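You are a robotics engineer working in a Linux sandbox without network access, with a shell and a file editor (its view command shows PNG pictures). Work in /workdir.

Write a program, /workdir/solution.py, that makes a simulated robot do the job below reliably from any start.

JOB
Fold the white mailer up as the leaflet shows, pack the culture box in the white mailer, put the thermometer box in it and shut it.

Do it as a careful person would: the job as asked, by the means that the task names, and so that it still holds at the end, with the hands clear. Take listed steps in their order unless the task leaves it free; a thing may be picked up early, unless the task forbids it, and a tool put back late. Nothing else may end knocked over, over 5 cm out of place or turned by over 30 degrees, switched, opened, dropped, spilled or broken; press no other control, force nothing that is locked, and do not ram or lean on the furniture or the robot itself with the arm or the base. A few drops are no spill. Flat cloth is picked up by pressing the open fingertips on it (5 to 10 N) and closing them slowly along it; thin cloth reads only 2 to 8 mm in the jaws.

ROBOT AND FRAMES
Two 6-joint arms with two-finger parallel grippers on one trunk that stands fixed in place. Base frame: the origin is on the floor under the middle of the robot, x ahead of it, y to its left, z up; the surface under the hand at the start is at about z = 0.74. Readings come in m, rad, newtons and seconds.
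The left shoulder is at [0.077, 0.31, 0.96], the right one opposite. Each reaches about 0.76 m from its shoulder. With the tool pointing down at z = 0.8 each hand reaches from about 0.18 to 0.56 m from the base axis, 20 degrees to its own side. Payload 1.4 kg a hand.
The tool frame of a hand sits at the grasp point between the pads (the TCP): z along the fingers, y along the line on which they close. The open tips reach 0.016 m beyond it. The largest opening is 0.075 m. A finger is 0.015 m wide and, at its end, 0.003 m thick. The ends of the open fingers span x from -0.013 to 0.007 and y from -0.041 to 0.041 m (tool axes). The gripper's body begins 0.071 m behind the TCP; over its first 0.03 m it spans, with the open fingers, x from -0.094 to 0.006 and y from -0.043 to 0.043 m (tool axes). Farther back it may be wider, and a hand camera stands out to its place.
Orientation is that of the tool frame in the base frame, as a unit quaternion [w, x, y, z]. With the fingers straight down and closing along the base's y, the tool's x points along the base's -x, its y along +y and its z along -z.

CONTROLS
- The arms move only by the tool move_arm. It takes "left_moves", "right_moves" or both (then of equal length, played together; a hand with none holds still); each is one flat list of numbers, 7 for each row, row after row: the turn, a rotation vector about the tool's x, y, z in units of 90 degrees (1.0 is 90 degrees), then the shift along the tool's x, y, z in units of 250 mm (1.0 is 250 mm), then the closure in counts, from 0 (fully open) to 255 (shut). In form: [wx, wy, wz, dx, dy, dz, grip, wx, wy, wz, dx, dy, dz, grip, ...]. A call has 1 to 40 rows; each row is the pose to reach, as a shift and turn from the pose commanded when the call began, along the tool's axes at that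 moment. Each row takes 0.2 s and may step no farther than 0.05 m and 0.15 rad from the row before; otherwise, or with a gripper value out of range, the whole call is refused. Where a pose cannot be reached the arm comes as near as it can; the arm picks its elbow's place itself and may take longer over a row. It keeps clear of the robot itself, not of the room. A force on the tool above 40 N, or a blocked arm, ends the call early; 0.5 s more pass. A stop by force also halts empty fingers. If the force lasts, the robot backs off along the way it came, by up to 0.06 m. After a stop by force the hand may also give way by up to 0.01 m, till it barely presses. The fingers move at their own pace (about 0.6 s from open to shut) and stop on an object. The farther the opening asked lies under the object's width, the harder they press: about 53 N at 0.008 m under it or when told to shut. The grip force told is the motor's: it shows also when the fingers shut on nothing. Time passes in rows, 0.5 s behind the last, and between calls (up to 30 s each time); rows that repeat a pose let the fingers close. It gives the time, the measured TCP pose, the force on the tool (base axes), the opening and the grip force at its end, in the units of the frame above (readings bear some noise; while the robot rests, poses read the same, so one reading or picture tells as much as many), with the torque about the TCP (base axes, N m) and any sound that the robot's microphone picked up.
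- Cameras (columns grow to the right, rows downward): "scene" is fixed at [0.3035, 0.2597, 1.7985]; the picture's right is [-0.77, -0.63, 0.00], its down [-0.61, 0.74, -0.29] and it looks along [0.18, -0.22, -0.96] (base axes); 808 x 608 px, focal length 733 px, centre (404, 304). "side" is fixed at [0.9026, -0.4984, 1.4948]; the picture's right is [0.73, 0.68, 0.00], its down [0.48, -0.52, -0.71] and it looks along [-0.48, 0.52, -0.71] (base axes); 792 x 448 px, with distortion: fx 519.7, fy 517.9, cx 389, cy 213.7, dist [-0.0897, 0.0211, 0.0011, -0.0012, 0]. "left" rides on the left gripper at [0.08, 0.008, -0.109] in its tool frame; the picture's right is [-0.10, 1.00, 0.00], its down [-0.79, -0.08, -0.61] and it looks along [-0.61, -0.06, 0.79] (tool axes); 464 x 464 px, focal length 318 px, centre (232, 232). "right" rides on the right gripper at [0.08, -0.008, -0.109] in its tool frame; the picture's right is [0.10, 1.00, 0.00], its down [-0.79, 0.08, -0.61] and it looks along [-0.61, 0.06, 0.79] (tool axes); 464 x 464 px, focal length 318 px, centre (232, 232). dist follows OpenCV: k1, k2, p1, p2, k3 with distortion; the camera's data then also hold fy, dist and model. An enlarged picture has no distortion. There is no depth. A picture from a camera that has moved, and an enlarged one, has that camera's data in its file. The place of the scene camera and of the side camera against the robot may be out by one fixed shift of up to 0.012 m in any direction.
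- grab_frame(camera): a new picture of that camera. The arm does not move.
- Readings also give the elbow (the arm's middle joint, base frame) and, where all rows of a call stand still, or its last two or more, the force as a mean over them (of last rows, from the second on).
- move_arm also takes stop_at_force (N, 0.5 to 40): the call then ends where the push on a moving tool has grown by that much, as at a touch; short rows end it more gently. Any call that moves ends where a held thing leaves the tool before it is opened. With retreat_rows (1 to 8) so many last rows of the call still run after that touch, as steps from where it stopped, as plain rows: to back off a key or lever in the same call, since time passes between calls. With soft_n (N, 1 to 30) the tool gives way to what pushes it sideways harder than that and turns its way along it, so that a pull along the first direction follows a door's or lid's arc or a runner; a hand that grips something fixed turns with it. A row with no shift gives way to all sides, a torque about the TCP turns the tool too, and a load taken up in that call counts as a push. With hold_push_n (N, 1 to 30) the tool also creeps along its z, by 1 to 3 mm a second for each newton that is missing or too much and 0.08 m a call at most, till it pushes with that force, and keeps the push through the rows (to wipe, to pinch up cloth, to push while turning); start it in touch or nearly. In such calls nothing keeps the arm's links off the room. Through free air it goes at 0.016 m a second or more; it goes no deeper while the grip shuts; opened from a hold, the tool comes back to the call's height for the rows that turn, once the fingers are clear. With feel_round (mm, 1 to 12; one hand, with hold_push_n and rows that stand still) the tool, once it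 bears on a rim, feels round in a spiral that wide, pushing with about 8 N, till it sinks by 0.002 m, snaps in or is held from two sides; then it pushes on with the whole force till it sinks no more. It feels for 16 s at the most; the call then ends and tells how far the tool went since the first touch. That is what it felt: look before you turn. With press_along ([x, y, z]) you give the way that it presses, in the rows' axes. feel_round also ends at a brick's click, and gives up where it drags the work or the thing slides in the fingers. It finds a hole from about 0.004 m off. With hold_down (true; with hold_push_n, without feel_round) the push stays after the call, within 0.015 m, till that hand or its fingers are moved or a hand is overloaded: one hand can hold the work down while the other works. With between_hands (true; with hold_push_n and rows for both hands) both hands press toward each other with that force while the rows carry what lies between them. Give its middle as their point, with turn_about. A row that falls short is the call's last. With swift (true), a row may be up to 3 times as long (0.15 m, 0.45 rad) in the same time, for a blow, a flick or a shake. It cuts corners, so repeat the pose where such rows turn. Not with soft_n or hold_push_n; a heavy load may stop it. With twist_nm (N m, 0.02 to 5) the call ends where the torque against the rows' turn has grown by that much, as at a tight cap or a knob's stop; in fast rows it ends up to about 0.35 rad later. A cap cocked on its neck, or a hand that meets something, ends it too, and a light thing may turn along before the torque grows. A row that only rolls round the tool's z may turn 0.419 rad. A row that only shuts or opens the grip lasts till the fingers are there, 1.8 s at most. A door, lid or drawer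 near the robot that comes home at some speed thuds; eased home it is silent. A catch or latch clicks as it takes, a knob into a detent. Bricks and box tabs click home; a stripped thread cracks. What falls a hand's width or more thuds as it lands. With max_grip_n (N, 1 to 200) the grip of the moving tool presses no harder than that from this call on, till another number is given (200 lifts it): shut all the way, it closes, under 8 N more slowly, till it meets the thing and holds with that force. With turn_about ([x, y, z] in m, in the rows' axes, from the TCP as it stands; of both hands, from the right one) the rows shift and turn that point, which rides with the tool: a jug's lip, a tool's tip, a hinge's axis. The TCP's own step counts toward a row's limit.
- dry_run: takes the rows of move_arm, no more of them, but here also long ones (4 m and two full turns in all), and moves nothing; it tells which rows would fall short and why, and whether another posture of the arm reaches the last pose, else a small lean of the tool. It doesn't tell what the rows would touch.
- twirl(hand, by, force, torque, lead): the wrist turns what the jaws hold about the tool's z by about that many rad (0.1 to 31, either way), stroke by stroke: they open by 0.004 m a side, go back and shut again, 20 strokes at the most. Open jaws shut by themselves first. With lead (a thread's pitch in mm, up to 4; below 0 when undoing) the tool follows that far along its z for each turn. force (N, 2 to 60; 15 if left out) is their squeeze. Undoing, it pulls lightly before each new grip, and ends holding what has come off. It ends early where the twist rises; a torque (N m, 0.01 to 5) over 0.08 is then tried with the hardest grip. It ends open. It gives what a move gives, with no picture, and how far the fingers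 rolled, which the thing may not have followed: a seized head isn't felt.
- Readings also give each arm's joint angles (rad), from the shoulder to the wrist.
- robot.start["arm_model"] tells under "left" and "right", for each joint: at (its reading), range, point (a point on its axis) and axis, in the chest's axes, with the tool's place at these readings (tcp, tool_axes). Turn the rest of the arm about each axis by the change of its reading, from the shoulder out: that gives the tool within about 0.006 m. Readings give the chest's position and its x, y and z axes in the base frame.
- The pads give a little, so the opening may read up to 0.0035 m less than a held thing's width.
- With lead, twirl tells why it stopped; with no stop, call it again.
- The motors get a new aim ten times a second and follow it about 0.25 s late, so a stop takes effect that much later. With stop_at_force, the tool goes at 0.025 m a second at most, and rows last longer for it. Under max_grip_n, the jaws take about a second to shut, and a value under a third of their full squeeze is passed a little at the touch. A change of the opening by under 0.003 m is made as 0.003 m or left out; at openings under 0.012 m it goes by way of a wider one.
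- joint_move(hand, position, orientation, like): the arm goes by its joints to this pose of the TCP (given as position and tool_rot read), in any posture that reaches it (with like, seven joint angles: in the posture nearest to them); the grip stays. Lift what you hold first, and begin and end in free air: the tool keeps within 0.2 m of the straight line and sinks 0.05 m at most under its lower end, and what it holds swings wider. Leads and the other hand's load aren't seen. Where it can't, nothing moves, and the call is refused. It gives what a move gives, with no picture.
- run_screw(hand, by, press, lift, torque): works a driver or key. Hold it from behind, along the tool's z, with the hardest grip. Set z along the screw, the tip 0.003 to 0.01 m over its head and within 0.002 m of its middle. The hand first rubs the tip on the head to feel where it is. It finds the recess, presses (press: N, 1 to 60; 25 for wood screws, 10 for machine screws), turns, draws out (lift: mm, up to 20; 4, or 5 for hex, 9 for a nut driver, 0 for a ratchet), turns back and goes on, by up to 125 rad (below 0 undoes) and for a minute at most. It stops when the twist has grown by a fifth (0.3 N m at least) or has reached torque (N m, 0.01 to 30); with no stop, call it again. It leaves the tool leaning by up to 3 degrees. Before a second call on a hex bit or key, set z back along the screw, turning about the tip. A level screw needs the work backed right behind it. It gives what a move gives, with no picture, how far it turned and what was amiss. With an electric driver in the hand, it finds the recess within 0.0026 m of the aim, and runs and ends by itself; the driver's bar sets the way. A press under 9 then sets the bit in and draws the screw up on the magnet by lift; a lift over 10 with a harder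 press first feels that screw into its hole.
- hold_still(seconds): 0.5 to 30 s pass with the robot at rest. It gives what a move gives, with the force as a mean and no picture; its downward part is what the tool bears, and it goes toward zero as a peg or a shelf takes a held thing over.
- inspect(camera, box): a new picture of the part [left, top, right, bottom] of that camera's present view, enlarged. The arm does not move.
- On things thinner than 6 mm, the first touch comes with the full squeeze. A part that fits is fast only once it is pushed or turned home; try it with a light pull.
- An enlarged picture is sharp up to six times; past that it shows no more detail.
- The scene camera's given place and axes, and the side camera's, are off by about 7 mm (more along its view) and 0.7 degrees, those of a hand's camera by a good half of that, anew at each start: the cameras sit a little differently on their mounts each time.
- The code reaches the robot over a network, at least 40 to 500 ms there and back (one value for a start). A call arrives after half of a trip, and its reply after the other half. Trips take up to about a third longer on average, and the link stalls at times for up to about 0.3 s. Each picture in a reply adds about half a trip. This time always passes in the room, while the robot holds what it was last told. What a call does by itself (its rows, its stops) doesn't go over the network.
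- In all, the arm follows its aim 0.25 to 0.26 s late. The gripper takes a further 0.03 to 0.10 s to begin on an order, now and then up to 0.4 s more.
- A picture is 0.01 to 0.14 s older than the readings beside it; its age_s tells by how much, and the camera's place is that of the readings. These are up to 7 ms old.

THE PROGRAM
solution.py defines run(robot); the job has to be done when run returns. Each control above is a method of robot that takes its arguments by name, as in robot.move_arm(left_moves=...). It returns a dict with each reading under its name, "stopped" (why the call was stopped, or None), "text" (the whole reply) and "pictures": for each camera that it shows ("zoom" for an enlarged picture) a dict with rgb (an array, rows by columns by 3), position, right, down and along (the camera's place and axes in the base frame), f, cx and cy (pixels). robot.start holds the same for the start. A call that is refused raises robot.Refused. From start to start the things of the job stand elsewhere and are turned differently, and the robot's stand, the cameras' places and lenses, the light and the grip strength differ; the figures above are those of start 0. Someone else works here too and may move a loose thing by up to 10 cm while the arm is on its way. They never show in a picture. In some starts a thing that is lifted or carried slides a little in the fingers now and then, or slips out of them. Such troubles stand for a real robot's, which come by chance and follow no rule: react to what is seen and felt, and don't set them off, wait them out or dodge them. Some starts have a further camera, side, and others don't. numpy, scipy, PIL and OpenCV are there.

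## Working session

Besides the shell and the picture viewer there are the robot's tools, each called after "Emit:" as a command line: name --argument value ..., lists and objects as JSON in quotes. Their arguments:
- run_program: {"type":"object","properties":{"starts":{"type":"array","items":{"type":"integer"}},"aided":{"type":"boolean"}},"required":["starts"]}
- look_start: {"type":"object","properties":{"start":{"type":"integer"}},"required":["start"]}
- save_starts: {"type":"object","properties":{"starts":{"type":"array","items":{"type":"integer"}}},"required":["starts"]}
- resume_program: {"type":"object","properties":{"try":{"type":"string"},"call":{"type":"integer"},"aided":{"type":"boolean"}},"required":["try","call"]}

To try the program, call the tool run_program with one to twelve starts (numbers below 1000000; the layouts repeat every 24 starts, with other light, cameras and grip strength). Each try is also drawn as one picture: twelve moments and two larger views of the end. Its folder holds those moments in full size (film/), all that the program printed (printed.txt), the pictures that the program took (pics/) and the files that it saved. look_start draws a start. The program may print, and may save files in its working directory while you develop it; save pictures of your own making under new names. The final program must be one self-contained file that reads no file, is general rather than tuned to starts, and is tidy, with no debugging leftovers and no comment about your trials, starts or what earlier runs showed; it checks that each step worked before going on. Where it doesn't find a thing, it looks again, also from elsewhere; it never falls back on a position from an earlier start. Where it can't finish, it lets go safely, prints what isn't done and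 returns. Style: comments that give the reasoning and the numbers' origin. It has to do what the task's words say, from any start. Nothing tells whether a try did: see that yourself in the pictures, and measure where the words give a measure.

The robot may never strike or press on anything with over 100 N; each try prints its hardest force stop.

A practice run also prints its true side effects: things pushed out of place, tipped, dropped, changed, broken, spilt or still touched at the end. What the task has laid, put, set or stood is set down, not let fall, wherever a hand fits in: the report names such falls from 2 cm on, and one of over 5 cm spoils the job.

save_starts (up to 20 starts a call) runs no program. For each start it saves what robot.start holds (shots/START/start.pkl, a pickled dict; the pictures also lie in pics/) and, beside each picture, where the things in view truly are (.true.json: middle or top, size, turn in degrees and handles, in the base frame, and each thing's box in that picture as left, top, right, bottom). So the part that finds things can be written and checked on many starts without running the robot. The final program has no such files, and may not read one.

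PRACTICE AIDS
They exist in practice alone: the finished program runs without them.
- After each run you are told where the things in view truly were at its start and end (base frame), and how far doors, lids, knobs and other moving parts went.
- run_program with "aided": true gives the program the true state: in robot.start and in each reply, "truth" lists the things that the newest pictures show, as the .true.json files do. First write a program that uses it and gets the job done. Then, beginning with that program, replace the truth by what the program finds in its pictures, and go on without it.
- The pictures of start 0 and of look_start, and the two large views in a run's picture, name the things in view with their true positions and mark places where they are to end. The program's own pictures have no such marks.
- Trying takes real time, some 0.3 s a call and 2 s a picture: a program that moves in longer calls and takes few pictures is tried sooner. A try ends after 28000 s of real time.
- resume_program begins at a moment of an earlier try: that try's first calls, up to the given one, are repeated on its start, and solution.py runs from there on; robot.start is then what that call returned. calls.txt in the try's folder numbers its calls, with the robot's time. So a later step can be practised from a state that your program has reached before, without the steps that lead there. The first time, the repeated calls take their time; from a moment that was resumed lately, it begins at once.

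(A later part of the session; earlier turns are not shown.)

```bash
cd /workdir && cat src/g_fold.py && cat src/x.py && cat src/dev.py
```

```text
from f_moves import *


def onward(keys, rest):
    """The keys of an arc that still lie ahead of a crease at rest (degrees)."""
    return [key for key in keys if key[0] > rest + 4]


# A side flap's three creases (outer wall, wall top, inner wall) in the states that it comes to rest in.
SIDE_CREASES = ("outer", "top", "inner")
CRACKED, SPRUNG, STANDING, LATCHED = (0, 0, 13), (50, 42, 66), (88, 70, 108), (90, 80, 99)


class Folder(Mover):
    """Steps 2 to 5 of the leaflet. A crease springs back to a good half of the angle that it
    was folded to, so whatever is to stand upright is folded over to about 160 degrees."""

    def on_front(self, side, gap=0):
        """Fingers astride the front wall: low, or higher up once the wrist would meet the folded tuck."""
        x, z, lean = (58, 46, 43) if self.degrees("tuck") > 30 else (48, 22, 33)
        return self.at(side, (x, -61.5 - gap / 15, z), (lean, 0, -90), gap)

    def hold_front(self, side, push=PRESS):
        hand = HAND_AT[side]
        self.travel(side, self.backed(self.on_front(side, 36), 75))
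        self.arrive(hand, self.on_front(side, 36), step=0.016)
        self.go(hand, self.on_front(side), rest=2)
        need(0.0005 < self.arms[hand].opening < 0.012 or self.fake, "the %s hand has missed the front wall" % hand)
        # The light mailer has gone along to where the fingers met.
        self.base = self.base @ pose(None, (self.tip_at(hand)[1] + FRONT_Y) * EY)
        self.go(hand, self.on_front(side).pushing(push))
        self.rep(hand, "holding")
        self.expect("front", side, 90, self.give["front"])

    def leave_front(self, side):
        self.go(HAND_AT[side], self.arms[HAND_AT[side]].goal.pushing(0), self.on_front(side, 24))
        self.leave(side, 75)

    def raise_front(self):
        if self.degrees("front") < 10:
            self.crack(1, (70, -51), (0, -1), 73.7, 18, -90, 42)
            self.expect("front", 1, 20)
            self.look(("front", 0, 45))
            need(self.degrees("front") >= 10, "the front wall's crease has not broken")
        self.hold(-1, (35, 30, 3), (35, -5, 0))
        rest = self.degrees("front")
        low, high = (26, 40, -90), (24, 35, -90)
        keys = [(rest, (55, -135, -17), low, 75, 0), (rest + 2, (55, -115, -11), low, 75, (0, 2, 0.5))] + onward(
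            [(35, (55, -107, -14), low, 75, (0, 2, 2)), (55, (55, -106, -7), low, 75, (0, 1, 3.5)),
             (75, (55, -112, -1), low, 75, 4.5), (100, (55, -113, -2), high, 75, 5), (130, (55, -113, -2), high, 75, 5),
             (145, (55, -113, -1), high, 75, 9), (162, (55, -114, -1), high, 75, 20)], rest)
        aims = self.arc(1, "front", ["front"], keys, 1)
        self.travel(1, aims[0].shifted(0.05 * EZ))
        self.go("right", aims[0])
        self.sweep(1, aims)
        keys = [keys[-1], (140, (55, -113, -1), high, 75, 3), (90, (55, -113, -4), high, 75, 0),
                (75, (55, -150, -8), high, 75, 0)]
        self.go("right", *self.arc(1, "front", ["front"], keys, 1), step=0.02, rest=0)
        self.expect("front", 1, 86)
        self.leave(1, 20)
        self.leave(-1)

    def on_wing(self, back, wing, gap, push=0, out=0, swivel=None):
        """The right hand astride the right wing, its lower fingertip under the wing's root or out mm farther out."""
        angles = {**self.angles, "back": np.radians(back), ("wing", 1): np.radians(wing)}
        poses = panel_poses(np.eye(4), angles)
        lid, flap = poses["lid"][:3, :3], poses["wing", 1]
        # To stay within the wrist's range, the hand swivels on the wing as the lid rises.
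        swivel = swivel or 20 - back / 2
        aim = self.at(1, 1000 * apply(flap, [0.102, 0.19, 0]) + out * lid[:, 0], flap[:3, :3] @ attitude(1, 90, swivel, swivel),
                      gap, -1, push * lid[:, 2])
        aim.angles, aim.axes = angles, self.base[:3, :3] @ lid
        return aim

    def lift_lid(self):
        """The back wall has no free edge, so its crease is broken by lifting the lid, and that by a wing."""
        if self.degrees("wing") < 11:
            self.crack(1, (79, 197), (1, 0), 67.5, 39, 0, 40)
            self.expect("wing", 1, 20)
            self.look((("wing", 1), 0, 45))
            need(self.degrees("wing") >= 11, "the wing's crease has not broken")
        self.hold(-1, (40, -18, 3), (20, 0, -90))
        # With the wing under 35 degrees, the hand's body would lie on the table.
        rest, wing = max(0, self.degrees("back")), max(35, self.degrees("wing"))
        entry = self.on_wing(rest, 35, 50 + wing - 35, out=60).shifted(-0.002 * EZ)
        self.travel(1, entry.shifted(0.06 * EZ))
        self.arrive("right", entry)
        # Between fingers 8 mm apart the wing can swivel, but it cannot fold up and slip away.
        self.go("right", self.on_wing(rest, wing, 36), self.on_wing(rest + 2, wing, 8), step=0.006)
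        self.expect("back", 1, 38)
        # The crease gives at about 20 degrees and 3 N; beyond 80 degrees the lid would meet the left hand.
        self.sweep(1, [self.on_wing(a, np.interp(a - rest, (0, 35), (wing, 20)), 8, np.interp(a, (0, 15, 25, 40), (0.3, 3, 3, 2)))
                       for a in np.linspace(rest + 2, 78, int((78 - rest) / 7) + 1)], 3)
        self.go("right", self.on_wing(66, 20, 8), self.on_wing(52, 20, 8), self.on_wing(36, 20, 24), step=0.02, rest=0)
        self.leave(1, 70)
        self.leave(-1)

    def raise_back(self):
        """On the floor, the hand that holds the mailer would be in the lid's way; it presses on a side flap."""
        self.hold(-1, (196, -10, 3), (25, 20, 60), 50)
        keys = [(min(36, self.degrees("back") - 4), (84, 183, -14), (76, 13, 18), 0, 0),
                (55, (78, 174, -9), (78, 3, 35), 0, 1.6), (70, (74, 164, -6), (72, -7, 55), 0, 2),
                (82, (72, 158, -5), (69, -10, 58), 0, 2.2), (110, (68, 146, -5), (52, -28, 60), 0, 2.8),
                (135, (66, 121, -3), (36, -30, 60), 0, 4.5), (145, (66, 120, -3), (32, -30, 60), 0, 16),
                (160, (66, 120, -2), (28, -30, 60), 0, 24)]
        aims = self.arc(1, "back", ["back"], keys)
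        self.travel(1, self.backed(aims[0], 90))
        self.go("right", aims[0])
        self.sweep(1, aims, 5)
        # Held for a while, a crease sets a few degrees more.
        self.go("right", self.arms["right"].goal, rest=15)
        keys = [keys[-1], keys[-3][:4] + (2,), keys[-4][:4] + (1,), (95, (76, 150, -6), (62, -15, 60), 0, 0),
                (86, (110, 150, -10), (60, -3, 50), 0, 0), (82, (180, 150, -14), (50, 15, 30), 0, 0)]
        self.go("right", *self.arc(1, "back", ["back"], keys), step=0.02, rest=0)
        self.expect("back", 1, 82)
        self.leave(1, 30)
        self.leave(-1)

    def fold_ear(self, side, ear):
        way = 1 if ear == "back ear" else -1
        postures = {-1: [(25, 45, -80), (38, 22, -84), (45, 14, -86), (46, 8, -86), (45, 2, -88), (41, -5, -94)],
                    1: [(58, 0, -4), (60, -2, -8), (60, 8, -10), (60, 29, -7), (43, 62, -32), (51, 65, -30)]}[way]
        # Behind a back ear there is room to come down farther off it.
        keys = [(min(self.degrees(ear, side), 0) - 12, (152, 84 * way, -10 - 4 * way), postures[0], 0, 0)] + [
            (angle, (145, 84 * way, -6), posture, 0, push)
            for angle, posture, push in zip((10, 50, 90, 130, 166 + 3 * way), postures[1:], (0.8, 1.3, 1.6, 1.7, 2))]
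        aims = self.arc(side, ear, [ear], keys)
        self.travel(side, self.backed(aims[0], 35).shifted(0.025 * EZ))
        self.go(HAND_AT[side], aims[0])
        self.sweep(side, aims, 2)
        back = [keys[-1], keys[-2][:4] + (0.7,), keys[-3][:4] + (0,), (60,) + keys[2][1:4] + (0,)]
        self.go(HAND_AT[side], *self.arc(side, ear, [ear], back), step=0.02, rest=0)
        self.expect(ear, side, 85)
        self.leave(side, 50)

    def loose_ears(self, side):
        return [ear for ear in ("front ear", "back ear") if self.degrees(ear, side) < 66]

    def fold_ears(self, side):
        self.hold_front(-side)
        for ear in self.loose_ears(side):
            self.fold_ear(side, ear)
        self.leave_front(-side)

    def right_back(self):
        """Stand the back wall up again, and straighten the wing by which it was lifted. Leaning out, the wall
        lifts its ears under the wall top's crease; bent, the wing stands in the rising side flap's way."""
        rest, wing = self.degrees("back"), self.degrees("wing")
        upright = 88.5 - self.degrees("lid") / 2
        aims = [self.on_wing(*key, swivel=-38) for key in [
            (rest, wing, 0), (upright, 5, 0, 0.5), (upright, -13, 0), (upright, -3, 0)]]
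        start, end = (Aim(aim.t, 0.05) for aim in (aims[0], aims[-1]))
        self.travel(1, self.backed(start, 75))
        self.go("right", start, step=0.016, rest=0)
        self.go("right", *aims[:3], rest=5)
        self.go("right", aims[3], rest=2)
        self.go("right", end)
        self.expect("back", 1, 88)
        self.expect("wing", 1, 0)
        self.leave(1, 70)

    def expect_side(self, side, state, give=LOOSE):
        for crease, degrees in zip(SIDE_CREASES, state):
            self.expect(crease, side, degrees, give)

    def latched(self, side):
        return self.felt_home("outer", side)

    def look_at_side(self, side):
        states = [] if self.latched(side) else [CRACKED, SPRUNG, STANDING]
        self.look(guesses=[{(crease, side): v for crease, v in zip(SIDE_CREASES, state)} for state in states])

    def fold_side(self, side):
        """Lift a side flap and fold it over the ears, till its two walls lie between the fingers."""
        hand = HAND_AT[side]
        flat_still = self.degrees("outer", side) < 25
        if flat_still and self.degrees("inner", side) < 6:
            self.crack(side, (167, -5), (1, 0), 68, 24, 0, 33)
            self.expect("inner", side, CRACKED[2])
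            self.look((("inner", side), 0, 40))
            need(self.degrees("inner", side) >= 6, "the side flap's crease has not broken")
        self.hold_front(-side)
        if not self.latched(1):
            self.right_back()
        self.clicks = 0
        low, near, far = (54, 16, 0), (185, -18, -1), (215, -18, -1)
        over = ((88, 92, 38), far, (28, 62, 0), 56, 2.2)
        if flat_still:
            entry = self.at(side, (255, -15, 7), low)
            self.travel(side, entry.shifted(0.06 * EZ))
            self.go(hand, entry, self.at(side, (226, -15, 6), low), step=0.008)
            # The first crease to yield takes all the bend; pushed near the inner crease, that is the top one.
            keys = [((0, 0, 14), (219, -16, -6), low, 0, 0.3), ((15, 10, 30), far, (52, 19, 0), 0, 1),
                    ((50, 8, 26), (205, -18, -1), (47, 23, 0), 0, 1.2), ((86, 8, 25), near, (42, 28, 0), 0, 2),
                    ((90, 16, 27), near, (40, 30, 0), 20, (1, 0, 6)), ((90, 45, 27), near, (36, 37, 0), 48, (1.5, 0, 7.5)),
                    ((90, 70, 27), near, (32, 45, 0), 48, (2, 0, 9)), ((90, 92, 27), near, (29, 52, 0), 48, (3, 0, 10)),
                    ((89, 92, 31), (195, -18, -1), (29, 54, 0), 50, 4), over]
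        else:
            # It has been folded before: the lower finger stands it up, and the upper one comes down on it.
            keys = [((angle, 0, 0), (152, -18, depth), posture, gap, push) for angle, depth, posture, gap, push in [
                (40, -14, (62, 15, 0), 70, 0), (55, -4, (60, 16, 0), 66, 0.5), (90, -1, (55, 20, 0), 40, 2.5)]]
            aims = self.arc(side, "outer", SIDE_CREASES, keys, -1)
            self.travel(side, self.backed(aims[0], 50))
            self.go(hand, *aims)
            keys = [((90, 50, 55), near, (53, 20, 0), 26, (1.5, 0, 3)), ((90, 75, 50), near, (36, 37, 0), 40, (2, 0, 5)), over]
        self.sweep(side, self.arc(side, "inner", SIDE_CREASES, keys, 1), 2)
        self.expect_side(side, STANDING)
        self.arms[hand].grip_limit = 25
        keys = [over, ((89, 92, 55), far, (27, 74, 0), 39, 1), ((89, 94, 66), (227, -16, -1), (24, 90, 0), 29, 0)]
        self.go(hand, *self.arc(side, "inner", SIDE_CREASES, keys, 1), step=0.008)
        need(self.arms[hand].opening < 0.036, "the side flap has not folded in between the fingers")
        self.latch_side(side)
        self.travel(side, self.aside(side, self.arms[hand].goal), self.ready(side))
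        self.leave_front(-side)

    def latch_side(self, side):
        """A hard pinch drags the tabs over the floor to their slots. It has to be low: higher up, the
        pads' friction locks the inner wall. A lighter pinch, slid down, then makes the tabs click in."""
        hand = HAND_AT[side]
        arm = self.arms[hand]
        for z in (12, 9, 7):
            aim = self.at(side, (100, -16, z), (24, 90, 0))
            arm.grip_limit = 200
            self.go(hand, aim.pushing(3 * EZ), rest=4)
            self.rep(hand, "pinched")
            # With the tabs over their slots, the two walls read 8.7 mm between the fingers.
            over_slots = arm.opening < 0.0105
            if self.clicks < 2:
                arm.grip_limit = 14
                self.go(hand, aim, rest=3)
                # The pads begin to slide at a push about as great as their squeeze.
                for force in (17, 21, 25):
                    if self.clicks < 2 and self.tip_at(hand)[2] > 0.009:
                        self.go(hand, aim.pushing(-force * EZ), step=0.008)
                self.rep(hand, "slid")
                self.go(hand, aim.pushing(-4 * EZ), rest=0)
            if over_slots or self.clicks >= 2:
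                break
        arm.grip_limit = 200
        self.go(hand, Aim(arm.goal.t, 0.03), rest=1)
        self.go(hand, self.at(side, (100, -16, 90), (24, 90, 0), 30), step=0.02, rest=0)
        if over_slots and self.clicks < 2:
            self.press_top(side)
        if self.clicks >= 2:
            self.expect_side(side, LATCHED, FIRM)
            for crease in ("front ear", "back ear", "front"):
                self.expect(crease, side, 90, FIRM)

    def press_top(self, side):
        """Tabs that stand in their slots go home under a push on the wall top's inner edge."""
        hand, aim = HAND_AT[side], self.at(side, (97.5, -8, 67), (12, 50, -90))
        self.travel(side, self.backed(aim, 25))
        self.arrive(hand, self.backed(aim, 6))
        for force in (10, 24):
            if self.clicks < 2:
                self.go(hand, aim, aim.pushing(-force * EZ), step=0.008, rest=2)
                self.rep(hand, "pressed")
        self.go(hand, aim, self.backed(aim, 30), rest=0)
"""experiment helpers (M frame in mm)"""
from l_job import *
import dev, clear, sys, pickle
def short(k): return k if isinstance(k,str) else {'front ear':'fe','back ear':'be'}.get(k[0],k[0][0])+'RL'[k[1]<0]
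D=np.radians
NAME={'front':'front wall','back':'back wall','lid':'lid','tuck':'tuck flap'}
for s_,w_ in ((1,'right'),(-1,'left')):
    NAME.update({('outer',s_):w_+' outer wall',('top',s_):w_+' wall top',('inner',s_):w_+' inner wall',('front ear',s_):w_+' front ear',('back ear',s_):w_+' back ear',('wing',s_):w_+' lid wing'})
def caller():
    f=sys._getframe(2)
    while f.f_code.co_name in('follow','go','arrive','travel','sweep'): f=f.f_back
    return f.f_code.co_name+str(f.f_lineno)
class Dev:
    cams=('scene',); quiet=False; fake=False; clicks=0; low=[]
    def trace_calibration(j,hand,views,misfit): print(hand,len(views),'views',round(misfit,2))
    def where(j,h,y=None): a=j.arms[h]; return apply(inv(j.base)@a.true_pose(),[0,a.goal.y if y is None else y,TIP_Z])*1000
    def rep(j,h,label,y=None): j.fake or j.quiet or label in('holding','rolled','pinched','slid','gripped','set down') or print(label,h[0],j.where(h,y),'miss',j.where(h,y)-apply(inv(j.base),j.arms[h].goal.tip())*1000,'F',j.base[:3,:3].T@np.array(j.reply[h+'_force']),'w',round(j.reply[h+'_gripper_width']*1000,1),j.reply[h+'_grip_force'])
    def snap(j,label,cams=('side',),**k): dev.snap(j,label,cams=cams,**k)
    watch=(); verbose=False
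    def trace(j,h,axes):
        if j.fake or not j.watch or not j.verbose: return
        a=j.arms[h]; print('   ',j.ang(*j.watch),'push',axes.T@a.goal.push,'miss',1000*axes.T@(apply(a.true_pose(),[0,a.goal.y,TIP_Z])-a.goal.tip()),'F',-axes.T@j.reply[h+'_force'])
    def true_angles(j):
        T=dev.truth(j); return {k:D(T[n]['now']) for k,n in NAME.items() if n in T and 'now' in T[n]}
    def pictures(j): j._pics=super().pictures(); return j._pics
    def look(j,*searches,label=None,**kw):
        label=label or sys._getframe(1).f_code.co_name+str(sys._getframe(1).f_lineno)
        if j.fake: return j.flush(label)
        b0,A0,G0=j.base,dict(j.angles),dict(j.give); T={}
        try: shape=super().look(*searches,**kw)
        finally:
            pics=j._pics; del j._pics
            for r in j.robot.recent[-3:]: T.update({t['name'].replace('white mailer','').strip():t for t in r.get('truth') or []})
            TA={k:D(T[n]['now']) for k,n in NAME.items() if n in T and 'now' in T[n]}
            j.robot.npic+=1; pickle.dump((label,[dev.pack(p) for p in pics],b0,A0,G0,searches,kw,TA),open(f'look_{j.robot.npic:03d}.pkl','wb'))
            ims=[cv2.resize(p.rgb[...,::-1],(int(464*p.rgb.shape[1]/p.rgb.shape[0]),464),interpolation=cv2.INTER_AREA) for p in pics]; im=np.hstack(ims); cv2.putText(im,label,(8,30),0,1,(0,255,255),2); cv2.imwrite(f'look_{j.robot.npic:03d}.jpg',im)
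        d=inv(b0)@j.base
        print('look',j.robot.npic,f'c{j.robot.n} | {shape.share():.2f} moved {d[0,3]*1000:.0f},{d[1,3]*1000:.0f},{np.degrees(d[1,0]):.1f}',' '.join(short(k)+f'={np.degrees(v):.0f}'+(f'({np.degrees(TA[k]):.0f}!)' if abs(TA.get(k,v)-v)>D(3) else '') for k,v in j.angles.items() if j.give[k]>.05 and abs(v-j.told.get(k,0))>D(2) or abs(TA.get(k,v)-v)>D(3)))
        j.told=dict(j.angles); dev.save(j,f'L{j.robot.npic}',True)
        return shape
    told={}
    def trace_box(j,name,pic,cam,t,length,share,was=None):
        T=[x for x in j.robot.last.get('truth') or [] if x['name']==name]; im=pic.rgb[...,::-1].copy(); s=f'{name[:5]} {cam} {length*1000:.0f} {share:.2f}'
        if t is not None:
            for p in box_outline(pic,name,t,j.panels())[1]: cv2.circle(im,tuple(np.round(p).astype(int)),1,(255,0,0),-1)
            if was is not None: d=inv(was)@t; s+=f' slid {d[:3,3]*1000} tilt {np.degrees(rotvec(d[:3,:3])[1]):.0f}'
            else: s+=f' at {t[0,3]:.3f},{t[1,3]:.3f},{np.degrees(heading_of(t)):.0f} M{apply(inv(j.base),t[:3,3])[:2]*1000}'
        cv2.putText(im,s[:22],(8,30),0,.8,(0,255,255),2); j.robot.npic+=1; cv2.imwrite(f'box_{j.robot.npic:03d}.jpg',im)
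        if share<.93 or was is None or np.linalg.norm(d[:3,3])>.004: print('  box',j.robot.npic,s)
    def spot(j,*a): return j.fake or super().spot(*a)
    def hand_picture(j,h): return None if j.fake else super().hand_picture(h)
    def sits_well(j,n,h): return j.fake or super().sits_well(n,h)
    def find_blank(j):
        pic=super().find_blank(); e=j.__dict__.pop('expected',None); p,h=flat(j.base[:3,3]),flat(j.base[:3,0])
        if e: print(f'  push {e[3][0]} k{e[4]} {e[5]*1000:.0f}/{e[2]} -> {p.real:.3f},{p.imag:.3f},{np.degrees(np.angle(h)):.1f} err {(p-e[0]).real*1000:.0f},{(p-e[0]).imag*1000:.0f},{np.degrees(np.angle(h/e[1])):.1f}')
        return pic
    use_truth=True; near={}; tips=False
    def flush(j,label=''):
        print('--',label,'; '.join(f'{k[0]}={v[0]*1000:.0f}({v[1]} {v[2]} {v[3]})' for k,v in j.near.items() if j.tips or not k[1])); j.near.clear()
    def peek(j,label=''):
        if j.fake: return j.flush(label)
    def ang(j,*names):
        if j.fake: return ''
        T=dev.truth(j); m=T.get('')
        return ' '.join(f"{''.join(w[0] for w in n.split())}={T[n]['now'] if n in T else '?'}" for n in names)+(f" @{m['centre'][0]},{m['centre'][1]},{m['yaw']:.0f}" if m else '')
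    logged={}
    def log(j,who,hands):
        s=f'{j.robot.n} {who}'; v=lambda a:','.join(f'{x:.0f}' for x in a); R=j.base[:3,:3].T
        for h in hands:
            a=j.arms[h]; s+=f' {h[0]}[{v(j.where(h))}] m[{v(-1000*R@a.miss())}] p[{v(R@a.goal.push)}] F[{v(R@np.array(j.reply[h+"_force"]))}] w{a.opening*1000:.0f}/{j.reply[h+"_grip_force"]:.0f}'
        now={short(k):np.degrees(x) for k,x in j.true_angles().items()}; m=dev.truth(j).get('')
        if m: now.update(X=m['centre'][0]*1000,Y=m['centre'][1]*1000,yaw=m['yaw'],tilt=m['tilt'])
        ch={k:x for k,x in now.items() if abs(x-j.logged.get(k,0))>1.4}; j.logged={**j.logged,**ch}
        open('trace.txt','a').write(s+' | '+' '.join(f'{k}={x:.0f}' for k,x in ch.items())+'\n')
    def follow(j,rest=1,**paths):
        n=max(len(p) for p in paths.values()); worst=(9,); near={}; reach=(9,)
        for k in list(range(0,n,1 if j.fake else 3))+[n-1]:
            a={h:(paths[h][min(k,len(paths[h])-1)] if h in paths else j.arms[h].goal) for h in HANDS}
            worst=min(worst,clear.hands(j.arms['left'],a['left'].t,a['left'].gap,j.arms['right'],a['right'].t,a['right'].gap)+(k,))
            for h in paths:
                worst=min(worst,clear.trunk(j.arms[h],a[h].t,a[h].gap)+(k,)); reach=min(reach,(j.arms[h].motor_angles(a[h].t)[1],h,k))
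            if j.fake:
                A=next((x.angles for x in a.values() if hasattr(x,'angles')),j.angles)
                for h in HANDS:
                    if h in paths or A is not j.angles:
                        for name,(d,part) in [*clear.mailer(a[h].t,a[h].gap,j.base,A,True).items(),*[(n,(d,l.upper())) for n,(d,l) in clear.links(j.arms[h],a[h].t,j.base,A).items()]]:
                            key=h[0]+':'+clear.nm(name)+'*'*part.isupper()
                            if d<near.get(key,(.005,))[0]: near[key]=(d,part,k,' '.join(f'{short(c)}{np.degrees(a):.0f}' for c,a in A.items() if abs(a-j.angles.get(c,0))>.01))
        who=j.robot.n+1 if not j.fake else __import__('sys')._getframe(0).f_code.co_name and caller()
        if worst[0]<0.005: print('!! clearance',round(worst[0]*1000),worst[1:],'of',n,'call',who)
        if reach[0]<(.15 if j.fake else 0.05): print('!! reach',round(reach[0],2),reach[1:],'of',n,'call',who)
        if not j.fake:
            try: return super().follow(rest,**paths)
            finally: j.log(caller(),paths)
        for h,p in paths.items():
            for aim in p:
                w=apply(inv(j.base)@aim.t,clear.shape(round(aim.gap*1000))[0][::7]); j.low.append(w[w[:,2]<.03])
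        for k,v in near.items():
            key=(k,'tip' in v[1])
            if v[0]<j.near.get(key,(9,))[0]: j.near[key]=(v[0],v[1],who,v[3])
        j.rows+=n+rest+3
        for h,p in paths.items():
            arm=j.arms[h]; arm.goal=p[-1].towards(p[-1],0); arm.q=arm.motor_angles(arm.goal.t)[0]; arm.opening=max(arm.goal.gap,abs(arm.goal.y)/.522)
            j.reply[h+'_grip_force']=10 if .001<arm.goal.gap<.066 else 0
_through=through
def through_dev(start,aims,step=0.012):
    path=[]; last=start
    for b in aims:
        seg=_through(last,[b],step); A=getattr(last,'angles',None) or getattr(b,'angles',None); last=b
        if hasattr(b,'angles'):
            for i,x in enumerate(seg): x.angles={k:A.get(k,0)+(v-A.get(k,0))*(i+1)/len(seg) for k,v in b.angles.items()}
        path+=seg
    return path
for m_ in ('d_rig','f_moves','g_fold','h_lid','j_pack','k_push'): sys.modules[m_].through=through_dev
class X(Dev,Job): pass
def upgrade(j):
    for a in j.arms.values():
        a.__dict__={**Arm(a.hand).__dict__,**a.__dict__}
        if a.friction[1]>.018: a.friction=a.friction-[0,.017,.01,.003,0,0]; a.lags=[]
    if not hasattr(j,'give'): j.give={k:LOOSE if abs(v)>.05 else FIRM for k,v in j.angles.items()}
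    for k,v in dict(white={},boxes={},packed=[],table=None,grip=None).items(): j.__dict__.setdefault(k,v)
    return j
def load(robot,run,name,cls=X):
    j=dev.load(cls,robot,run,name); j.start_no=dev.start_no(); return upgrade(j)
def offline(run,name,cls=X):
    import pickle,glob
    n,d=pickle.load(open(glob.glob(f'/workdir/runs/{run}*/ck_{name}.pkl')[0],'rb')); j=cls.__new__(cls); j.__dict__.update(d); return upgrade(j)
def fake(x=.39,y=0,yaw=-90,**A):
    from plan import ang
    j=offline('022','survey'); j.fake=True; j.rows=0; j.reply={**{h+'_grip_force':0 for h in HANDS},**{h+'_force':[0,0,25] for h in HANDS}}; j.base=pose(turn(EZ,D(yaw)),[x,y,TABLE]); j.angles={**dict.fromkeys(CREASES,0.),**ang(**A)}
    j.give={k:LOOSE if abs(v)>.05 else FIRM for k,v in j.angles.items()}
    for s,h in HAND_AT.items():
        a=j.arms[h]; a.errors=Arm.MEAN.copy(); a.errors[18:]=0; a.goal=j.ready(s); a.q=a.motor_angles(a.goal.t)[0]
    return j
KEYS=['survey','laid','walls','ears','sides','cult','therm','flaps','shut']
def stages(j,first=None,last='shut'):
    """run the stages after checkpoint `first` up to `last`, saving checkpoints"""
    import time,traceback
    j.__dict__.setdefault('shut',False); a=KEYS.index(first)+1 if first in KEYS else KEYS.index(first[1:]) if first else 0
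    for key,(name,stage) in list(zip(KEYS,j.stages()))[a:KEYS.index(last)+1]:
        j.stage_key=key
        try: stage()
        except (Trouble,j.robot.Refused) as t:
            print('STOPPED in',name,':',t,[f'{f.name}:{f.lineno}' for f in traceback.extract_tb(t.__traceback__)][1:]); j.let_go(); return False
        dev.save(j,key)
    return True
def fresh(robot):
    j=X(dev.Proxy(robot)); j.start_no=dev.start_no(); return j
def tab(j,label,side=1):
    T=dev.truth(j); w='right' if side>0 else 'left'
    try: o,t,i=[T[w+n]['now'] for n in(' outer wall',' wall top',' inner wall')]
    except KeyError: print(label,'no truth'); return
    p=panel_poses(np.eye(4),{('outer',1):D(o),('top',1):D(t),('inner',1):D(i)})[('inner',1)]
    h=HAND_AT[side]
    print(label,o,t,i,'back',T.get('back wall',{}).get('now'),'tab',1000*apply(p,[.238,0,.0015])[[0,2]],'tip',j.where(h,0),'F',j.base[:3,:3].T@np.array(j.reply[h+'_force']),'w',round(j.reply[h+'_gripper_width']*1000,1),j.reply[h+'_grip_force'],'clicks',j.clicks)
"""Development harness: counts calls, checkpoints, truth logging, labelled snapshots."""
import pickle, os, glob, re, numpy as np, cv2
np.set_printoptions(precision=1,suppress=True,linewidth=200)
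class Proxy:
    def __init__(s,robot,n=0): s._r=robot; s.n=n; s.start=robot.start; s.Refused=robot.Refused; s.last=robot.start; s.npic=0; s.recent=[]
    def __getattr__(s,k):
        f=getattr(s._r,k)
        def call(**a):
            s.n+=1; r=f(**a); s.last=r; s.recent=s.recent[-3:]+[r]
            if r.get('stopped'): print('call',s.n,'STOPPED',r['stopped'].replace('; the commanded pose is now the measured one','')[11:])
            extra=[l for l in r['text'].split('\n') if not re.match(r'(t:|stops so far|stopped in|(left|right) joints allow|(left|right)_[a-z_ ]+:|chest|taken|[\d.]+ times)',l)]
            if extra: print('call',s.n,'TEXT',extra)
            return r
        return call
def save(job,name,quiet=False):
    r=job.robot; d={k:v for k,v in job.__dict__.items() if k not in('robot','reply')}
    pickle.dump((r.n,d),open(f'ck_{name}.pkl','wb')); quiet or print('checkpoint',name,'call',r.n,'t',job.reply['t'])
def load(cls,robot,run,name):
    n,d=pickle.load(open(glob.glob(f'/workdir/runs/{run}*start{start_no()}/ck_{name}.pkl')[0],'rb'))
    job=cls.__new__(cls); job.__dict__.update(d); job.robot=Proxy(robot,n); job.reply=robot.start
    return job
def truth(job):
    return {t['name'].replace('white mailer','').strip():t for t in job.robot.last.get('truth',[]) or []}
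def angles(job,label=''):
    T=truth(job); m=T.get('')
    print(label,'|',(m['centre'],m['yaw'],m['tilt']) if m else None,' '.join(f"{''.join(w[0] for w in n.split())+('k' if n=='tuck flap' else '')}={t['now']:.0f}" for n,t in sorted(T.items()) if 'now' in t and abs(t['now'])>0.6))
def snap(job,label,centre=None,r=0.2,cams=('side',)):
    from c_see import Picture, apply, box_corners
    c=job.base[:3,3]+[0,0,0.04] if centre is None else np.array(centre)
    for cam in cams:
        if cam in('left','right'): im=job.robot.grab_frame(camera=cam)['pictures'][cam]['rgb']
        else:
            if cam=='side': d=pickle.load(open(f"/workdir/shots/{job.start_no}/start.pkl",'rb'))['pictures']['side']; p=Picture(d)
            else: p=job.scene
            u=p.project(c); k=r*p.f/np.linalg.norm(p.pose[:3,3]-c); h,w=p.hidden.shape
            b=[max(0,u[0]-k),max(0,u[1]-k*h/w),min(w,u[0]+k),min(h,u[1]+k*h/w)]
            im=job.robot.inspect(camera=cam,box=[int(v) for v in b])['pictures']['zoom']['rgb']
        im=im[...,::-1].copy(); cv2.putText(im,label,(8,30),0,1,(0,255,255),2)
        job.robot.npic+=1; cv2.imwrite(f'snap_{job.robot.npic:03d}.jpg',im)
    angles(job,label)
def start_no(): return int(re.search(r'start(\d+)',os.getcwd()).group(1))
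def pack(p):
    import copy; q=copy.copy(p); q.rgb=cv2.imencode('.png',p.rgb)[1]; q.hidden=cv2.imencode('.png',p.hidden)[1]; q.blue=None; return q
def unpack(q):
    q.rgb=cv2.imdecode(q.rgb,-1); q.hidden=cv2.imdecode(q.hidden,-1); q.blue=cv2.GaussianBlur(q.rgb[...,2].astype(np.float32),(0,0),.7); return q
```

```bash
cd /workdir && grep -n "fold_tuck" runs/093_start216/trace.txt | cut -c1-190; echo; grep "fold_tuck" runs/089_start122/trace.txt | cut -c1-190; echo;  grep "fold_tuck" runs/089_start113/trace.txt | cut -c1-190; cat /tmp/sub.py; ls /tmp/*.py tools | head -60
```

```text
1:550 fold_tuck11 l[-165,54,125] m[-2,-2,-2] p[0,0,0] F[1,-3,2] w44/0 | 
2:551 fold_tuck12 l[-78,56,101] m[-1,-0,-0] p[0,0,0] F[-0,0,1] w44/0 | Y=-12
3:552 fold_tuck13 l[-78,63,101] m[-1,1,0] p[0,0,0] F[1,-3,0] w2/53 | wL=2 X=383
4:553 fold_tuck24 r[134,94,232] m[2,1,0] p[0,0,0] F[0,-4,-1] w0/36 | 
5:554 fold_tuck25 r[-8,93,220] m[-0,0,-2] p[0,0,0] F[2,-4,-2] w0/37 | 
6:555 fold_tuck27 r[-8,87,223] m[0,-1,-2] p[0,-0,0] F[-1,5,2] w0/36 l[-78,62,101] m[-1,2,0] p[0,0,0] F[0,-2,2] w2/53 | 
7:556 fold_tuck27 r[-9,71,228] m[-1,-5,-1] p[0,-2,0] F[-2,4,2] w0/36 l[-78,62,101] m[-1,2,-0] p[-0,1,0] F[0,-4,1] w2/53 | 
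8:557 fold_tuck27 r[-8,58,224] m[-0,-8,-5] p[0,-4,-0] F[-2,6,1] w0/37 l[-78,63,101] m[-1,3,0] p[-0,3,0] F[0,-5,1] w2/53 | tuck=7
9:558 fold_tuck27 r[-8,50,224] m[-0,-8,-4] p[0,-5,-1] F[-1,6,3] w0/37 l[-78,65,101] m[-1,5,-0] p[-0,4,0] F[0,-6,-1] w2/53 | lid=2 tuck=12 X=385 yaw=-91
10:559 fold_tuck27 r[-9,47,223] m[-1,-3,-0] p[0,-4,-2] F[-1,7,3] w0/37 l[-78,65,102] m[-1,5,1] p[-0,3,0] F[0,-5,-0] w2/53 | tuck=14
11:560 fold_tuck27 r[-9,45,223] m[-1,4,5] p[0,-3,-3] F[-1,6,5] w0/36 l[-78,65,102] m[-1,5,1] p[-0,3,0] F[0,-5,-1] w2/52 | tuck=16
12:561 fold_tuck27 r[-9,44,222] m[-1,4,4] p[0,-4,-3] F[-1,6,5] w0/36 l[-78,65,102] m[-1,5,1] p[-0,3,0] F[0,-5,-1] w2/54 | 
13:562 fold_tuck27 r[-9,44,222] m[-1,4,4] p[0,-4,-4] F[-0,5,6] w0/37 l[-78,65,101] m[-1,5,-0] p[-0,3,0] F[1,-6,-1] w2/53 | 
14:563 fold_tuck27 r[-9,44,215] m[-1,11,5] p[0,-3,-5] F[-1,6,7] w0/37 l[-78,65,102] m[-1,5,1] p[-0,2,0] F[-1,-5,-1] w2/53 | tuck=20 Y=-10
15:564 fold_tuck27 r[-8,44,214] m[-0,11,4] p[0,-4,-5] F[-0,6,6] w0/36 l[-78,65,101] m[-1,5,-0] p[-0,3,0] F[-0,-7,-1] w2/53 | 
16:565 fold_tuck27 r[-8,43,214] m[0,10,4] p[0,-5,-5] F[-1,7,6] w0/36 l[-78,65,101] m[-1,5,-0] p[-0,4,0] F[1,-5,-2] w2/53 | 
17:566 fold_tuck27 r[-7,42,210] m[1,14,9] p[0,-4,-6] F[-1,7,6] w0/36 l[-78,65,101] m[-1,5,0] p[-0,3,0] F[0,-7,-0] w2/52 | tuck=23 X=387
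18:567 fold_tuck27 r[-8,41,207] m[-0,14,7] p[0,-5,-7] F[-1,9,8] w0/37 l[-78,66,101] m[-1,6,0] p[-0,4,0] F[-0,-7,-2] w2/53 | 
19:568 fold_tuck27 r[-8,41,206] m[-0,14,6] p[0,-6,-7] F[1,7,6] w0/36 l[-78,66,101] m[-1,6,0] p[-0,4,0] F[1,-6,-1] w2/53 | 
20:569 fold_tuck27 r[-8,45,198] m[0,20,8] p[0,-4,-8] F[-2,8,10] w0/36 l[-78,66,101] m[-1,6,0] p[-0,3,0] F[-0,-7,-2] w2/53 | tuck=26
21:570 fold_tuck27 r[-8,52,185] m[0,26,5] p[0,-2,-8] F[1,5,10] w0/36 l[-78,65,101] m[-1,5,-0] p[-0,2,0] F[-0,-6,-1] w2/53 | tuck=29
22:571 fold_tuck27 r[-8,54,180] m[0,26,9] p[1,-1,-6] F[-1,3,10] w0/36 l[-78,65,100] m[-1,4,-1] p[-0,1,0] F[-0,-5,-1] w2/53 | tuck=31
23:572 fold_tuck27 r[-8,57,176] m[0,27,9] p[1,-1,-6] F[-1,4,9] w0/36 l[-78,64,101] m[-1,4,-0] p[-1,1,0] F[-0,-4,-0] w2/54 | 
24:573 fold_tuck27 r[-8,57,176] m[0,27,9] p[1,-1,-5] F[-0,3,9] w0/36 l[-78,64,101] m[-1,4,-0] p[-1,1,0] F[-1,-5,0] w2/52 | 
30:586 fold_tuck11 l[-164,55,125] m[-1,-1,-3] p[0,0,0] F[0,-3,0] w44/0 | lid=2
31:587 fold_tuck12 l[-77,56,99] m[0,0,-2] p[0,0,0] F[-0,0,0] w44/0 | 
32:588 fold_tuck13 l[-77,61,98] m[0,-1,-3] p[0,0,0] F[1,-3,-0] w2/53 | lid=-1 X=374 Y=-21 yaw=-89
33:589 fold_tuck24 r[132,75,234] m[-0,-1,-4] p[0,0,0] F[1,-2,-2] w0/37 | iL=99
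34:590 fold_tuck25 r[-8,77,225] m[-0,1,-3] p[0,0,0] F[1,-3,-1] w0/36 | 
35:591 fold_tuck27 r[-9,70,227] m[-1,-1,-2] p[0,-0,0] F[-2,4,3] w0/37 l[-78,63,99] m[-1,1,-2] p[0,0,0] F[1,-3,0] w2/53 | 
36:592 fold_tuck27 r[-7,55,225] m[1,-4,-5] p[0,-2,-0] F[-2,3,1] w0/36 l[-78,64,99] m[-1,1,-2] p[-0,1,0] F[1,-3,0] w2/53 | 
37:593 fold_tuck27 r[-8,44,222] m[0,-5,-3] p[0,-5,-1] F[-2,6,2] w0/36 l[-78,66,99] m[-1,4,-2] p[-0,4,0] F[0,-4,-0] w2/53 | lid=2 tuck=23 wL=2 X=376 Y=-18 yaw=-91
38:594 fold_tuck27 r[-8,37,220] m[0,-2,-1] p[0,-5,-3] F[-1,7,5] w0/36 l[-78,68,100] m[-1,6,-1] p[-0,4,0] F[0,-5,-1] w2/52 | tuck=30
39:595 fold_tuck27 r[-8,35,218] m[-0,4,5] p[0,-4,-4] F[-0,5,6] w0/37 l[-78,67,100] m[-1,5,-1] p[-0,3,0] F[0,-4,-1] w2/54 | lid=3 tuck=34
40:596 fold_tuck27 r[-8,33,216] m[-0,2,3] p[0,-4,-5] F[0,5,7] w0/36 l[-78,67,99] m[-1,5,-2] p[-0,3,0] F[0,-6,-1] w2/53 | tuck=37
41:597 fold_tuck27 r[-9,25,205] m[-1,1,0] p[-0,-3,-6] F[-0,5,6] w0/36 l[-78,68,100] m[-1,5,-1] p[0,2,0] F[-1,-4,-1] w2/53 | tuck=59
42:598 fold_tuck27 r[-9,22,191] m[-1,1,-3] p[0,-1,-6] F[-1,3,5] w0/36 l[-78,67,100] m[-1,5,-1] p[-0,1,0] F[-1,-3,-1] w2/53 | tuck=83
43:599 fold_tuck27 r[-9,23,181] m[-1,3,-3] p[0,-0,-5] F[-0,1,6] w0/37 l[-78,66,99] m[-1,4,-2] p[-0,0,0] F[-1,-4,-0] w2/54 | tuck=100
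44:600 fold_tuck27 r[-8,27,175] m[0,5,0] p[1,-0,-4] F[-2,-1,7] w0/37 l[-78,66,99] m[-1,4,-2] p[-1,0,0] F[-1,-3,-0] w2/54 | tuck=112
45:601 fold_tuck27 r[-8,29,169] m[-0,4,2] p[1,0,-4] F[-0,-1,7] w0/36 l[-78,65,98] m[-1,3,-3] p[-1,-0,0] F[1,-1,0] w2/53 | tuck=125
46:602 fold_tuck27 r[-7,29,166] m[1,4,-0] p[1,-0,-4] F[0,-1,6] w0/36 l[-78,66,99] m[-1,4,-2] p[-1,0,0] F[1,-3,0] w2/53 | tuck=126
47:603 fold_tuck34 r[-9,36,219] m[-1,1,2] p[0,0,0] F[1,-3,-0] w0/36 l[-78,65,99] m[-1,3,-2] p[0,0,0] F[0,-3,1] w2/52 | lid=1 tuck=68
50:606 fold_tuck38 l[-77,58,99] m[-0,1,-2] p[0,0,0] F[-1,3,-2] w44/0 | 

491 fold_tuck11 l[-165,54,126] m[-2,-2,-1] p[0,0,0] F[2,-3,-1] w44/0 | 
492 fold_tuck12 l[-77,57,101] m[-0,1,0] p[0,0,0] F[-1,3,-2] w44/0 | Y=-2
493 fold_tuck13 l[-77,61,102] m[-0,-1,1] p[0,0,0] F[1,-4,0] w2/51 | 
494 fold_tuck23 r[130,83,236] m[2,1,1] p[0,0,0] F[1,-3,-1] w0/40 | 
495 fold_tuck24 r[-10,80,225] m[2,-1,-1] p[0,0,0] F[2,-3,-0] w0/40 | 
496 fold_tuck25 r[-10,76,228] m[2,0,-0] p[0,-0,0] F[-1,4,0] w0/39 l[-77,62,102] m[-0,0,1] p[0,0,0] F[0,-3,1] w2/51 | 
497 fold_tuck25 r[-11,67,231] m[1,3,0] p[-0,-1,-0] F[-0,5,2] w0/40 l[-77,63,102] m[-0,1,1] p[0,1,0] F[2,-4,1] w2/51 | tuck=3
498 fold_tuck25 r[-11,52,230] m[1,-3,-1] p[-0,-4,-1] F[0,6,1] w0/39 l[-79,65,102] m[-2,3,1] p[0,3,0] F[-1,-5,0] w2/51 | lid=2 tuck=13 yaw=-94
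499 fold_tuck25 r[-12,40,225] m[0,-5,-4] p[-1,-4,-2] F[3,2,2] w6/0 l[-78,66,102] m[-1,4,1] p[1,3,0] F[-1,-6,-0] w2/51 | tuck=24
500 fold_tuck25 r[-12,38,224] m[-0,2,-0] p[-1,-3,-3] F[2,0,2] w20/0 l[-77,66,102] m[-0,4,1] p[1,3,0] F[-2,-5,-0] w2/51 | yaw=-96
501 fold_tuck25 r[-13,37,221] m[-1,9,3] p[-1,-3,-3] F[2,0,4] w39/0 l[-77,66,102] m[-0,4,1] p[1,2,0] F[-3,-5,-1] w2/52 | wL=2
502 fold_tuck25 r[-13,36,221] m[-1,9,3] p[-0,-4,-3] F[1,2,2] w39/0 l[-77,66,102] m[-0,4,1] p[0,3,0] F[-1,-6,0] w2/51 | 
503 fold_tuck25 r[-13,34,220] m[-1,7,1] p[0,-5,-3] F[1,2,3] w39/0 l[-77,66,102] m[-0,4,1] p[-0,4,0] F[-1,-8,-0] w2/52 | tuck=26
504 fold_tuck25 r[-12,21,209] m[0,1,-1] p[1,-5,-4] F[1,3,5] w50/0 l[-77,66,102] m[-0,4,1] p[-1,4,0] F[0,-6,-0] w2/51 | lid=4 tuck=53
505 fold_tuck25 r[-12,12,192] m[-0,-4,-7] p[1,-4,-5] F[0,2,5] w52/0 l[-77,66,102] m[0,4,1] p[-1,3,0] F[-1,-4,-0] w2/51 | tuck=81
506 fold_tuck25 r[-11,13,182] m[1,-2,-5] p[1,-2,-5] F[2,-3,4] w58/0 l[-76,65,102] m[1,3,1] p[-1,2,0] F[0,-5,-0] w2/51 | tuck=97
507 fold_tuck25 r[-2,6,161] m[10,-11,-16] p[1,-1,-4] F[-0,-2,4] w54/11 l[-76,63,102] m[1,1,1] p[-1,1,0] F[1,-2,1] w2/51 | lid=0 tuck=113 X=397 Y=-5 yaw=-94
508 fold_tuck25 r[-2,10,158] m[10,-12,-11] p[1,0,-3] F[-0,-3,4] w52/8 l[-76,63,102] m[1,1,1] p[-1,-0,0] F[-0,-3,1] w2/51 | tuck=118
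510 fold_tuck25 r[-2,14,151] m[10,-11,-13] p[-0,1,-2] F[1,-3,2] w49/1 l[-74,61,102] m[3,-1,1] p[0,-1,0] F[0,-1,0] w2/50 | tuck=125
511 fold_tuck25 r[-2,14,151] m[10,-10,-13] p[-1,2,-1] F[2,-4,2] w49/1 l[-74,61,102] m[3,-1,1] p[1,-2,0] F[-2,-0,1] w2/50 | 
512 fold_tuck27 r[-0,12,182] m[12,-17,-35] p[0,0,0] F[0,-6,-8] w56/39 l[-71,58,111] m[6,-4,10] p[0,0,0] F[2,0,6] w2/51 | back=90 lid=-3 tuck=104 wL=-1 X=392 Y=-16 yaw=-92 tilt=3
515 fold_tuck31 l[-76,56,99] m[1,-0,-2] p[0,0,0] F[-1,3,-1] w44/0 | tilt=0

609 fold_tuck11 l[-166,55,126] m[-3,-1,-1] p[0,0,0] F[1,-2,0] w44/0 | 
610 fold_tuck12 l[-78,57,102] m[-1,1,1] p[0,0,0] F[-1,-0,2] w44/0 | 
611 fold_tuck13 l[-78,63,102] m[-1,1,1] p[0,0,0] F[1,-2,1] w2/52 | 
612 fold_tuck23 r[128,90,235] m[0,-0,-0] p[0,0,0] F[-0,-4,-2] w0/40 | 
613 fold_tuck24 r[-13,87,223] m[-1,-3,-1] p[0,0,0] F[1,-4,-2] w0/40 | 
614 fold_tuck25 r[-13,87,229] m[-1,2,2] p[0,-0,0] F[-1,4,1] w0/40 l[-79,62,102] m[-2,2,1] p[-0,0,0] F[0,-3,1] w2/52 | 
615 fold_tuck25 r[-13,70,229] m[-1,-3,-2] p[0,-1,-0] F[-1,4,1] w0/41 l[-79,62,102] m[-2,2,1] p[-0,1,0] F[0,-3,2] w2/52 | 
616 fold_tuck25 r[-13,57,230] m[-1,-7,-1] p[0,-4,-1] F[-0,6,1] w0/40 l[-79,65,102] m[-2,4,1] p[-0,3,0] F[-1,-4,0] w2/51 | lid=2 tuck=10 wL=2 yaw=-90
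617 fold_tuck25 r[-14,51,229] m[-2,-3,-0] p[0,-4,-2] F[1,5,2] w6/0 l[-80,66,102] m[-3,6,1] p[-0,3,0] F[0,-6,-1] w2/51 | tuck=14 X=391
618 fold_tuck25 r[-14,44,227] m[-2,-0,1] p[0,-3,-3] F[1,0,2] w20/0 l[-79,66,102] m[-2,6,1] p[-0,3,0] F[0,-5,-1] w2/52 | lid=3 tuck=18
619 fold_tuck25 r[-13,43,222] m[-1,7,2] p[1,-3,-3] F[-1,-0,4] w39/0 l[-79,66,102] m[-2,6,1] p[-1,2,0] F[1,-5,0] w2/51 | 
620 fold_tuck25 r[-14,43,222] m[-2,7,2] p[1,-4,-3] F[0,1,3] w39/0 l[-79,66,102] m[-2,6,1] p[-1,3,0] F[0,-4,1] w2/52 | 
621 fold_tuck25 r[-13,42,222] m[-1,6,2] p[2,-4,-3] F[-1,2,2] w39/0 l[-79,66,102] m[-2,6,1] p[-1,3,0] F[1,-5,1] w2/52 | 
622 fold_tuck25 r[-12,40,220] m[0,12,8] p[2,-4,-4] F[0,5,6] w50/0 l[-79,66,102] m[-2,6,1] p[-2,3,0] F[-1,-6,-1] w2/52 | tuck=21 yaw=-92
623 fold_tuck25 r[-12,40,219] m[0,11,8] p[2,-5,-5] F[-2,6,6] w50/0 l[-79,66,102] m[-2,6,1] p[-2,4,0] F[0,-6,-1] w2/52 | 
624 fold_tuck25 r[-12,38,217] m[-0,9,6] p[2,-6,-6] F[-0,6,7] w50/0 l[-79,66,102] m[-2,6,1] p[-1,5,0] F[-1,-7,-0] w2/52 | tuck=24
625 fold_tuck25 r[-12,19,186] m[0,-5,-14] p[1,-4,-7] F[-0,3,6] w53/0 l[-79,66,102] m[-2,6,1] p[-1,3,0] F[0,-5,-1] w2/52 | tuck=91
626 fold_tuck25 r[-10,18,179] m[2,-4,-10] p[2,-3,-6] F[-1,2,6] w58/0 l[-78,65,102] m[-1,5,1] p[-2,2,0] F[1,-5,1] w2/52 | tuck=101
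627 fold_tuck25 r[1,9,160] m[13,-15,-19] p[3,-1,-5] F[-1,-0,4] w52/3 l[-80,65,102] m[-3,5,1] p[-2,1,0] F[2,-1,0] w2/52 | lid=1 tuck=118 yaw=-90
628 fold_tuck25 r[1,14,154] m[13,-14,-16] p[2,0,-3] F[-1,-3,3] w52/6 l[-80,63,102] m[-3,3,1] p[-1,-0,0] F[1,-0,0] w2/52 | lid=-1 yaw=-88
629 fold_tuck25 r[-1,17,155] m[11,-14,-11] p[1,2,-1] F[1,-6,2] w52/17 l[-80,62,102] m[-3,2,1] p[-1,-1,0] F[1,2,1] w2/52 | 
630 fold_tuck25 r[-1,17,155] m[11,-14,-11] p[-0,3,-1] F[2,-6,1] w51/16 l[-79,62,102] m[-2,2,1] p[0,-2,0] F[-0,2,2] w2/52 | 
631 fold_tuck27 r[2,16,183] m[14,-21,-35] p[0,0,0] F[-0,-7,-8] w58/52 l[-77,61,107] m[-0,1,6] p[0,0,0] F[2,2,6] w2/52 | lid=-3 tuck=94 wL=0 Y=-7
634 fold_tuck31 l[-78,57,101] m[-1,2,0] p[0,0,0] F[-1,4,-2] w44/0 | Y=-3 tilt=0
def sub(path,old,new):
    path='/workdir/src/'+path+'.py'; s=open(path).read(); assert s.count(old)==1,(path,old,s.count(old)); open(path,'w').write(s.replace(old,new))
/tmp/b1.py
/tmp/b2.py
/tmp/b3.py
/tmp/built.py
/tmp/e1.py
/tmp/e2.py
/tmp/e3.py
/tmp/e4.py
/tmp/e5.py
/tmp/e6.py
/tmp/e7.py
/tmp/h1.py
/tmp/h_lid_055.py
/tmp/k1.py
/tmp/k2.py
/tmp/k3.py
/tmp/k4.py
/tmp/k5.py
/tmp/k6.py
/tmp/k7.py
/tmp/k8.py
/tmp/l1.py
/tmp/l2.py
/tmp/lag.py
/tmp/ld.py
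/tmp/o1.py
/tmp/p1.py
/tmp/p10.py
/tmp/p11.py
/tmp/p12.py
/tmp/p13.py
/tmp/p14.py
/tmp/p15.py
/tmp/p2.py
/tmp/p3.py
/tmp/p4.py
/tmp/p5.py
/tmp/p6.py
/tmp/p7.py
/tmp/p8.py
/tmp/p9.py
/tmp/q1.py
/tmp/sub.py
/tmp/t.py
/tmp/ts.py
/tmp/u1.py
/tmp/u2.py
/tmp/w1.py

tools:
k1.py
k2.py
k4.py
k5.py
k6.py
l1.py
ld.py
sub.py
```

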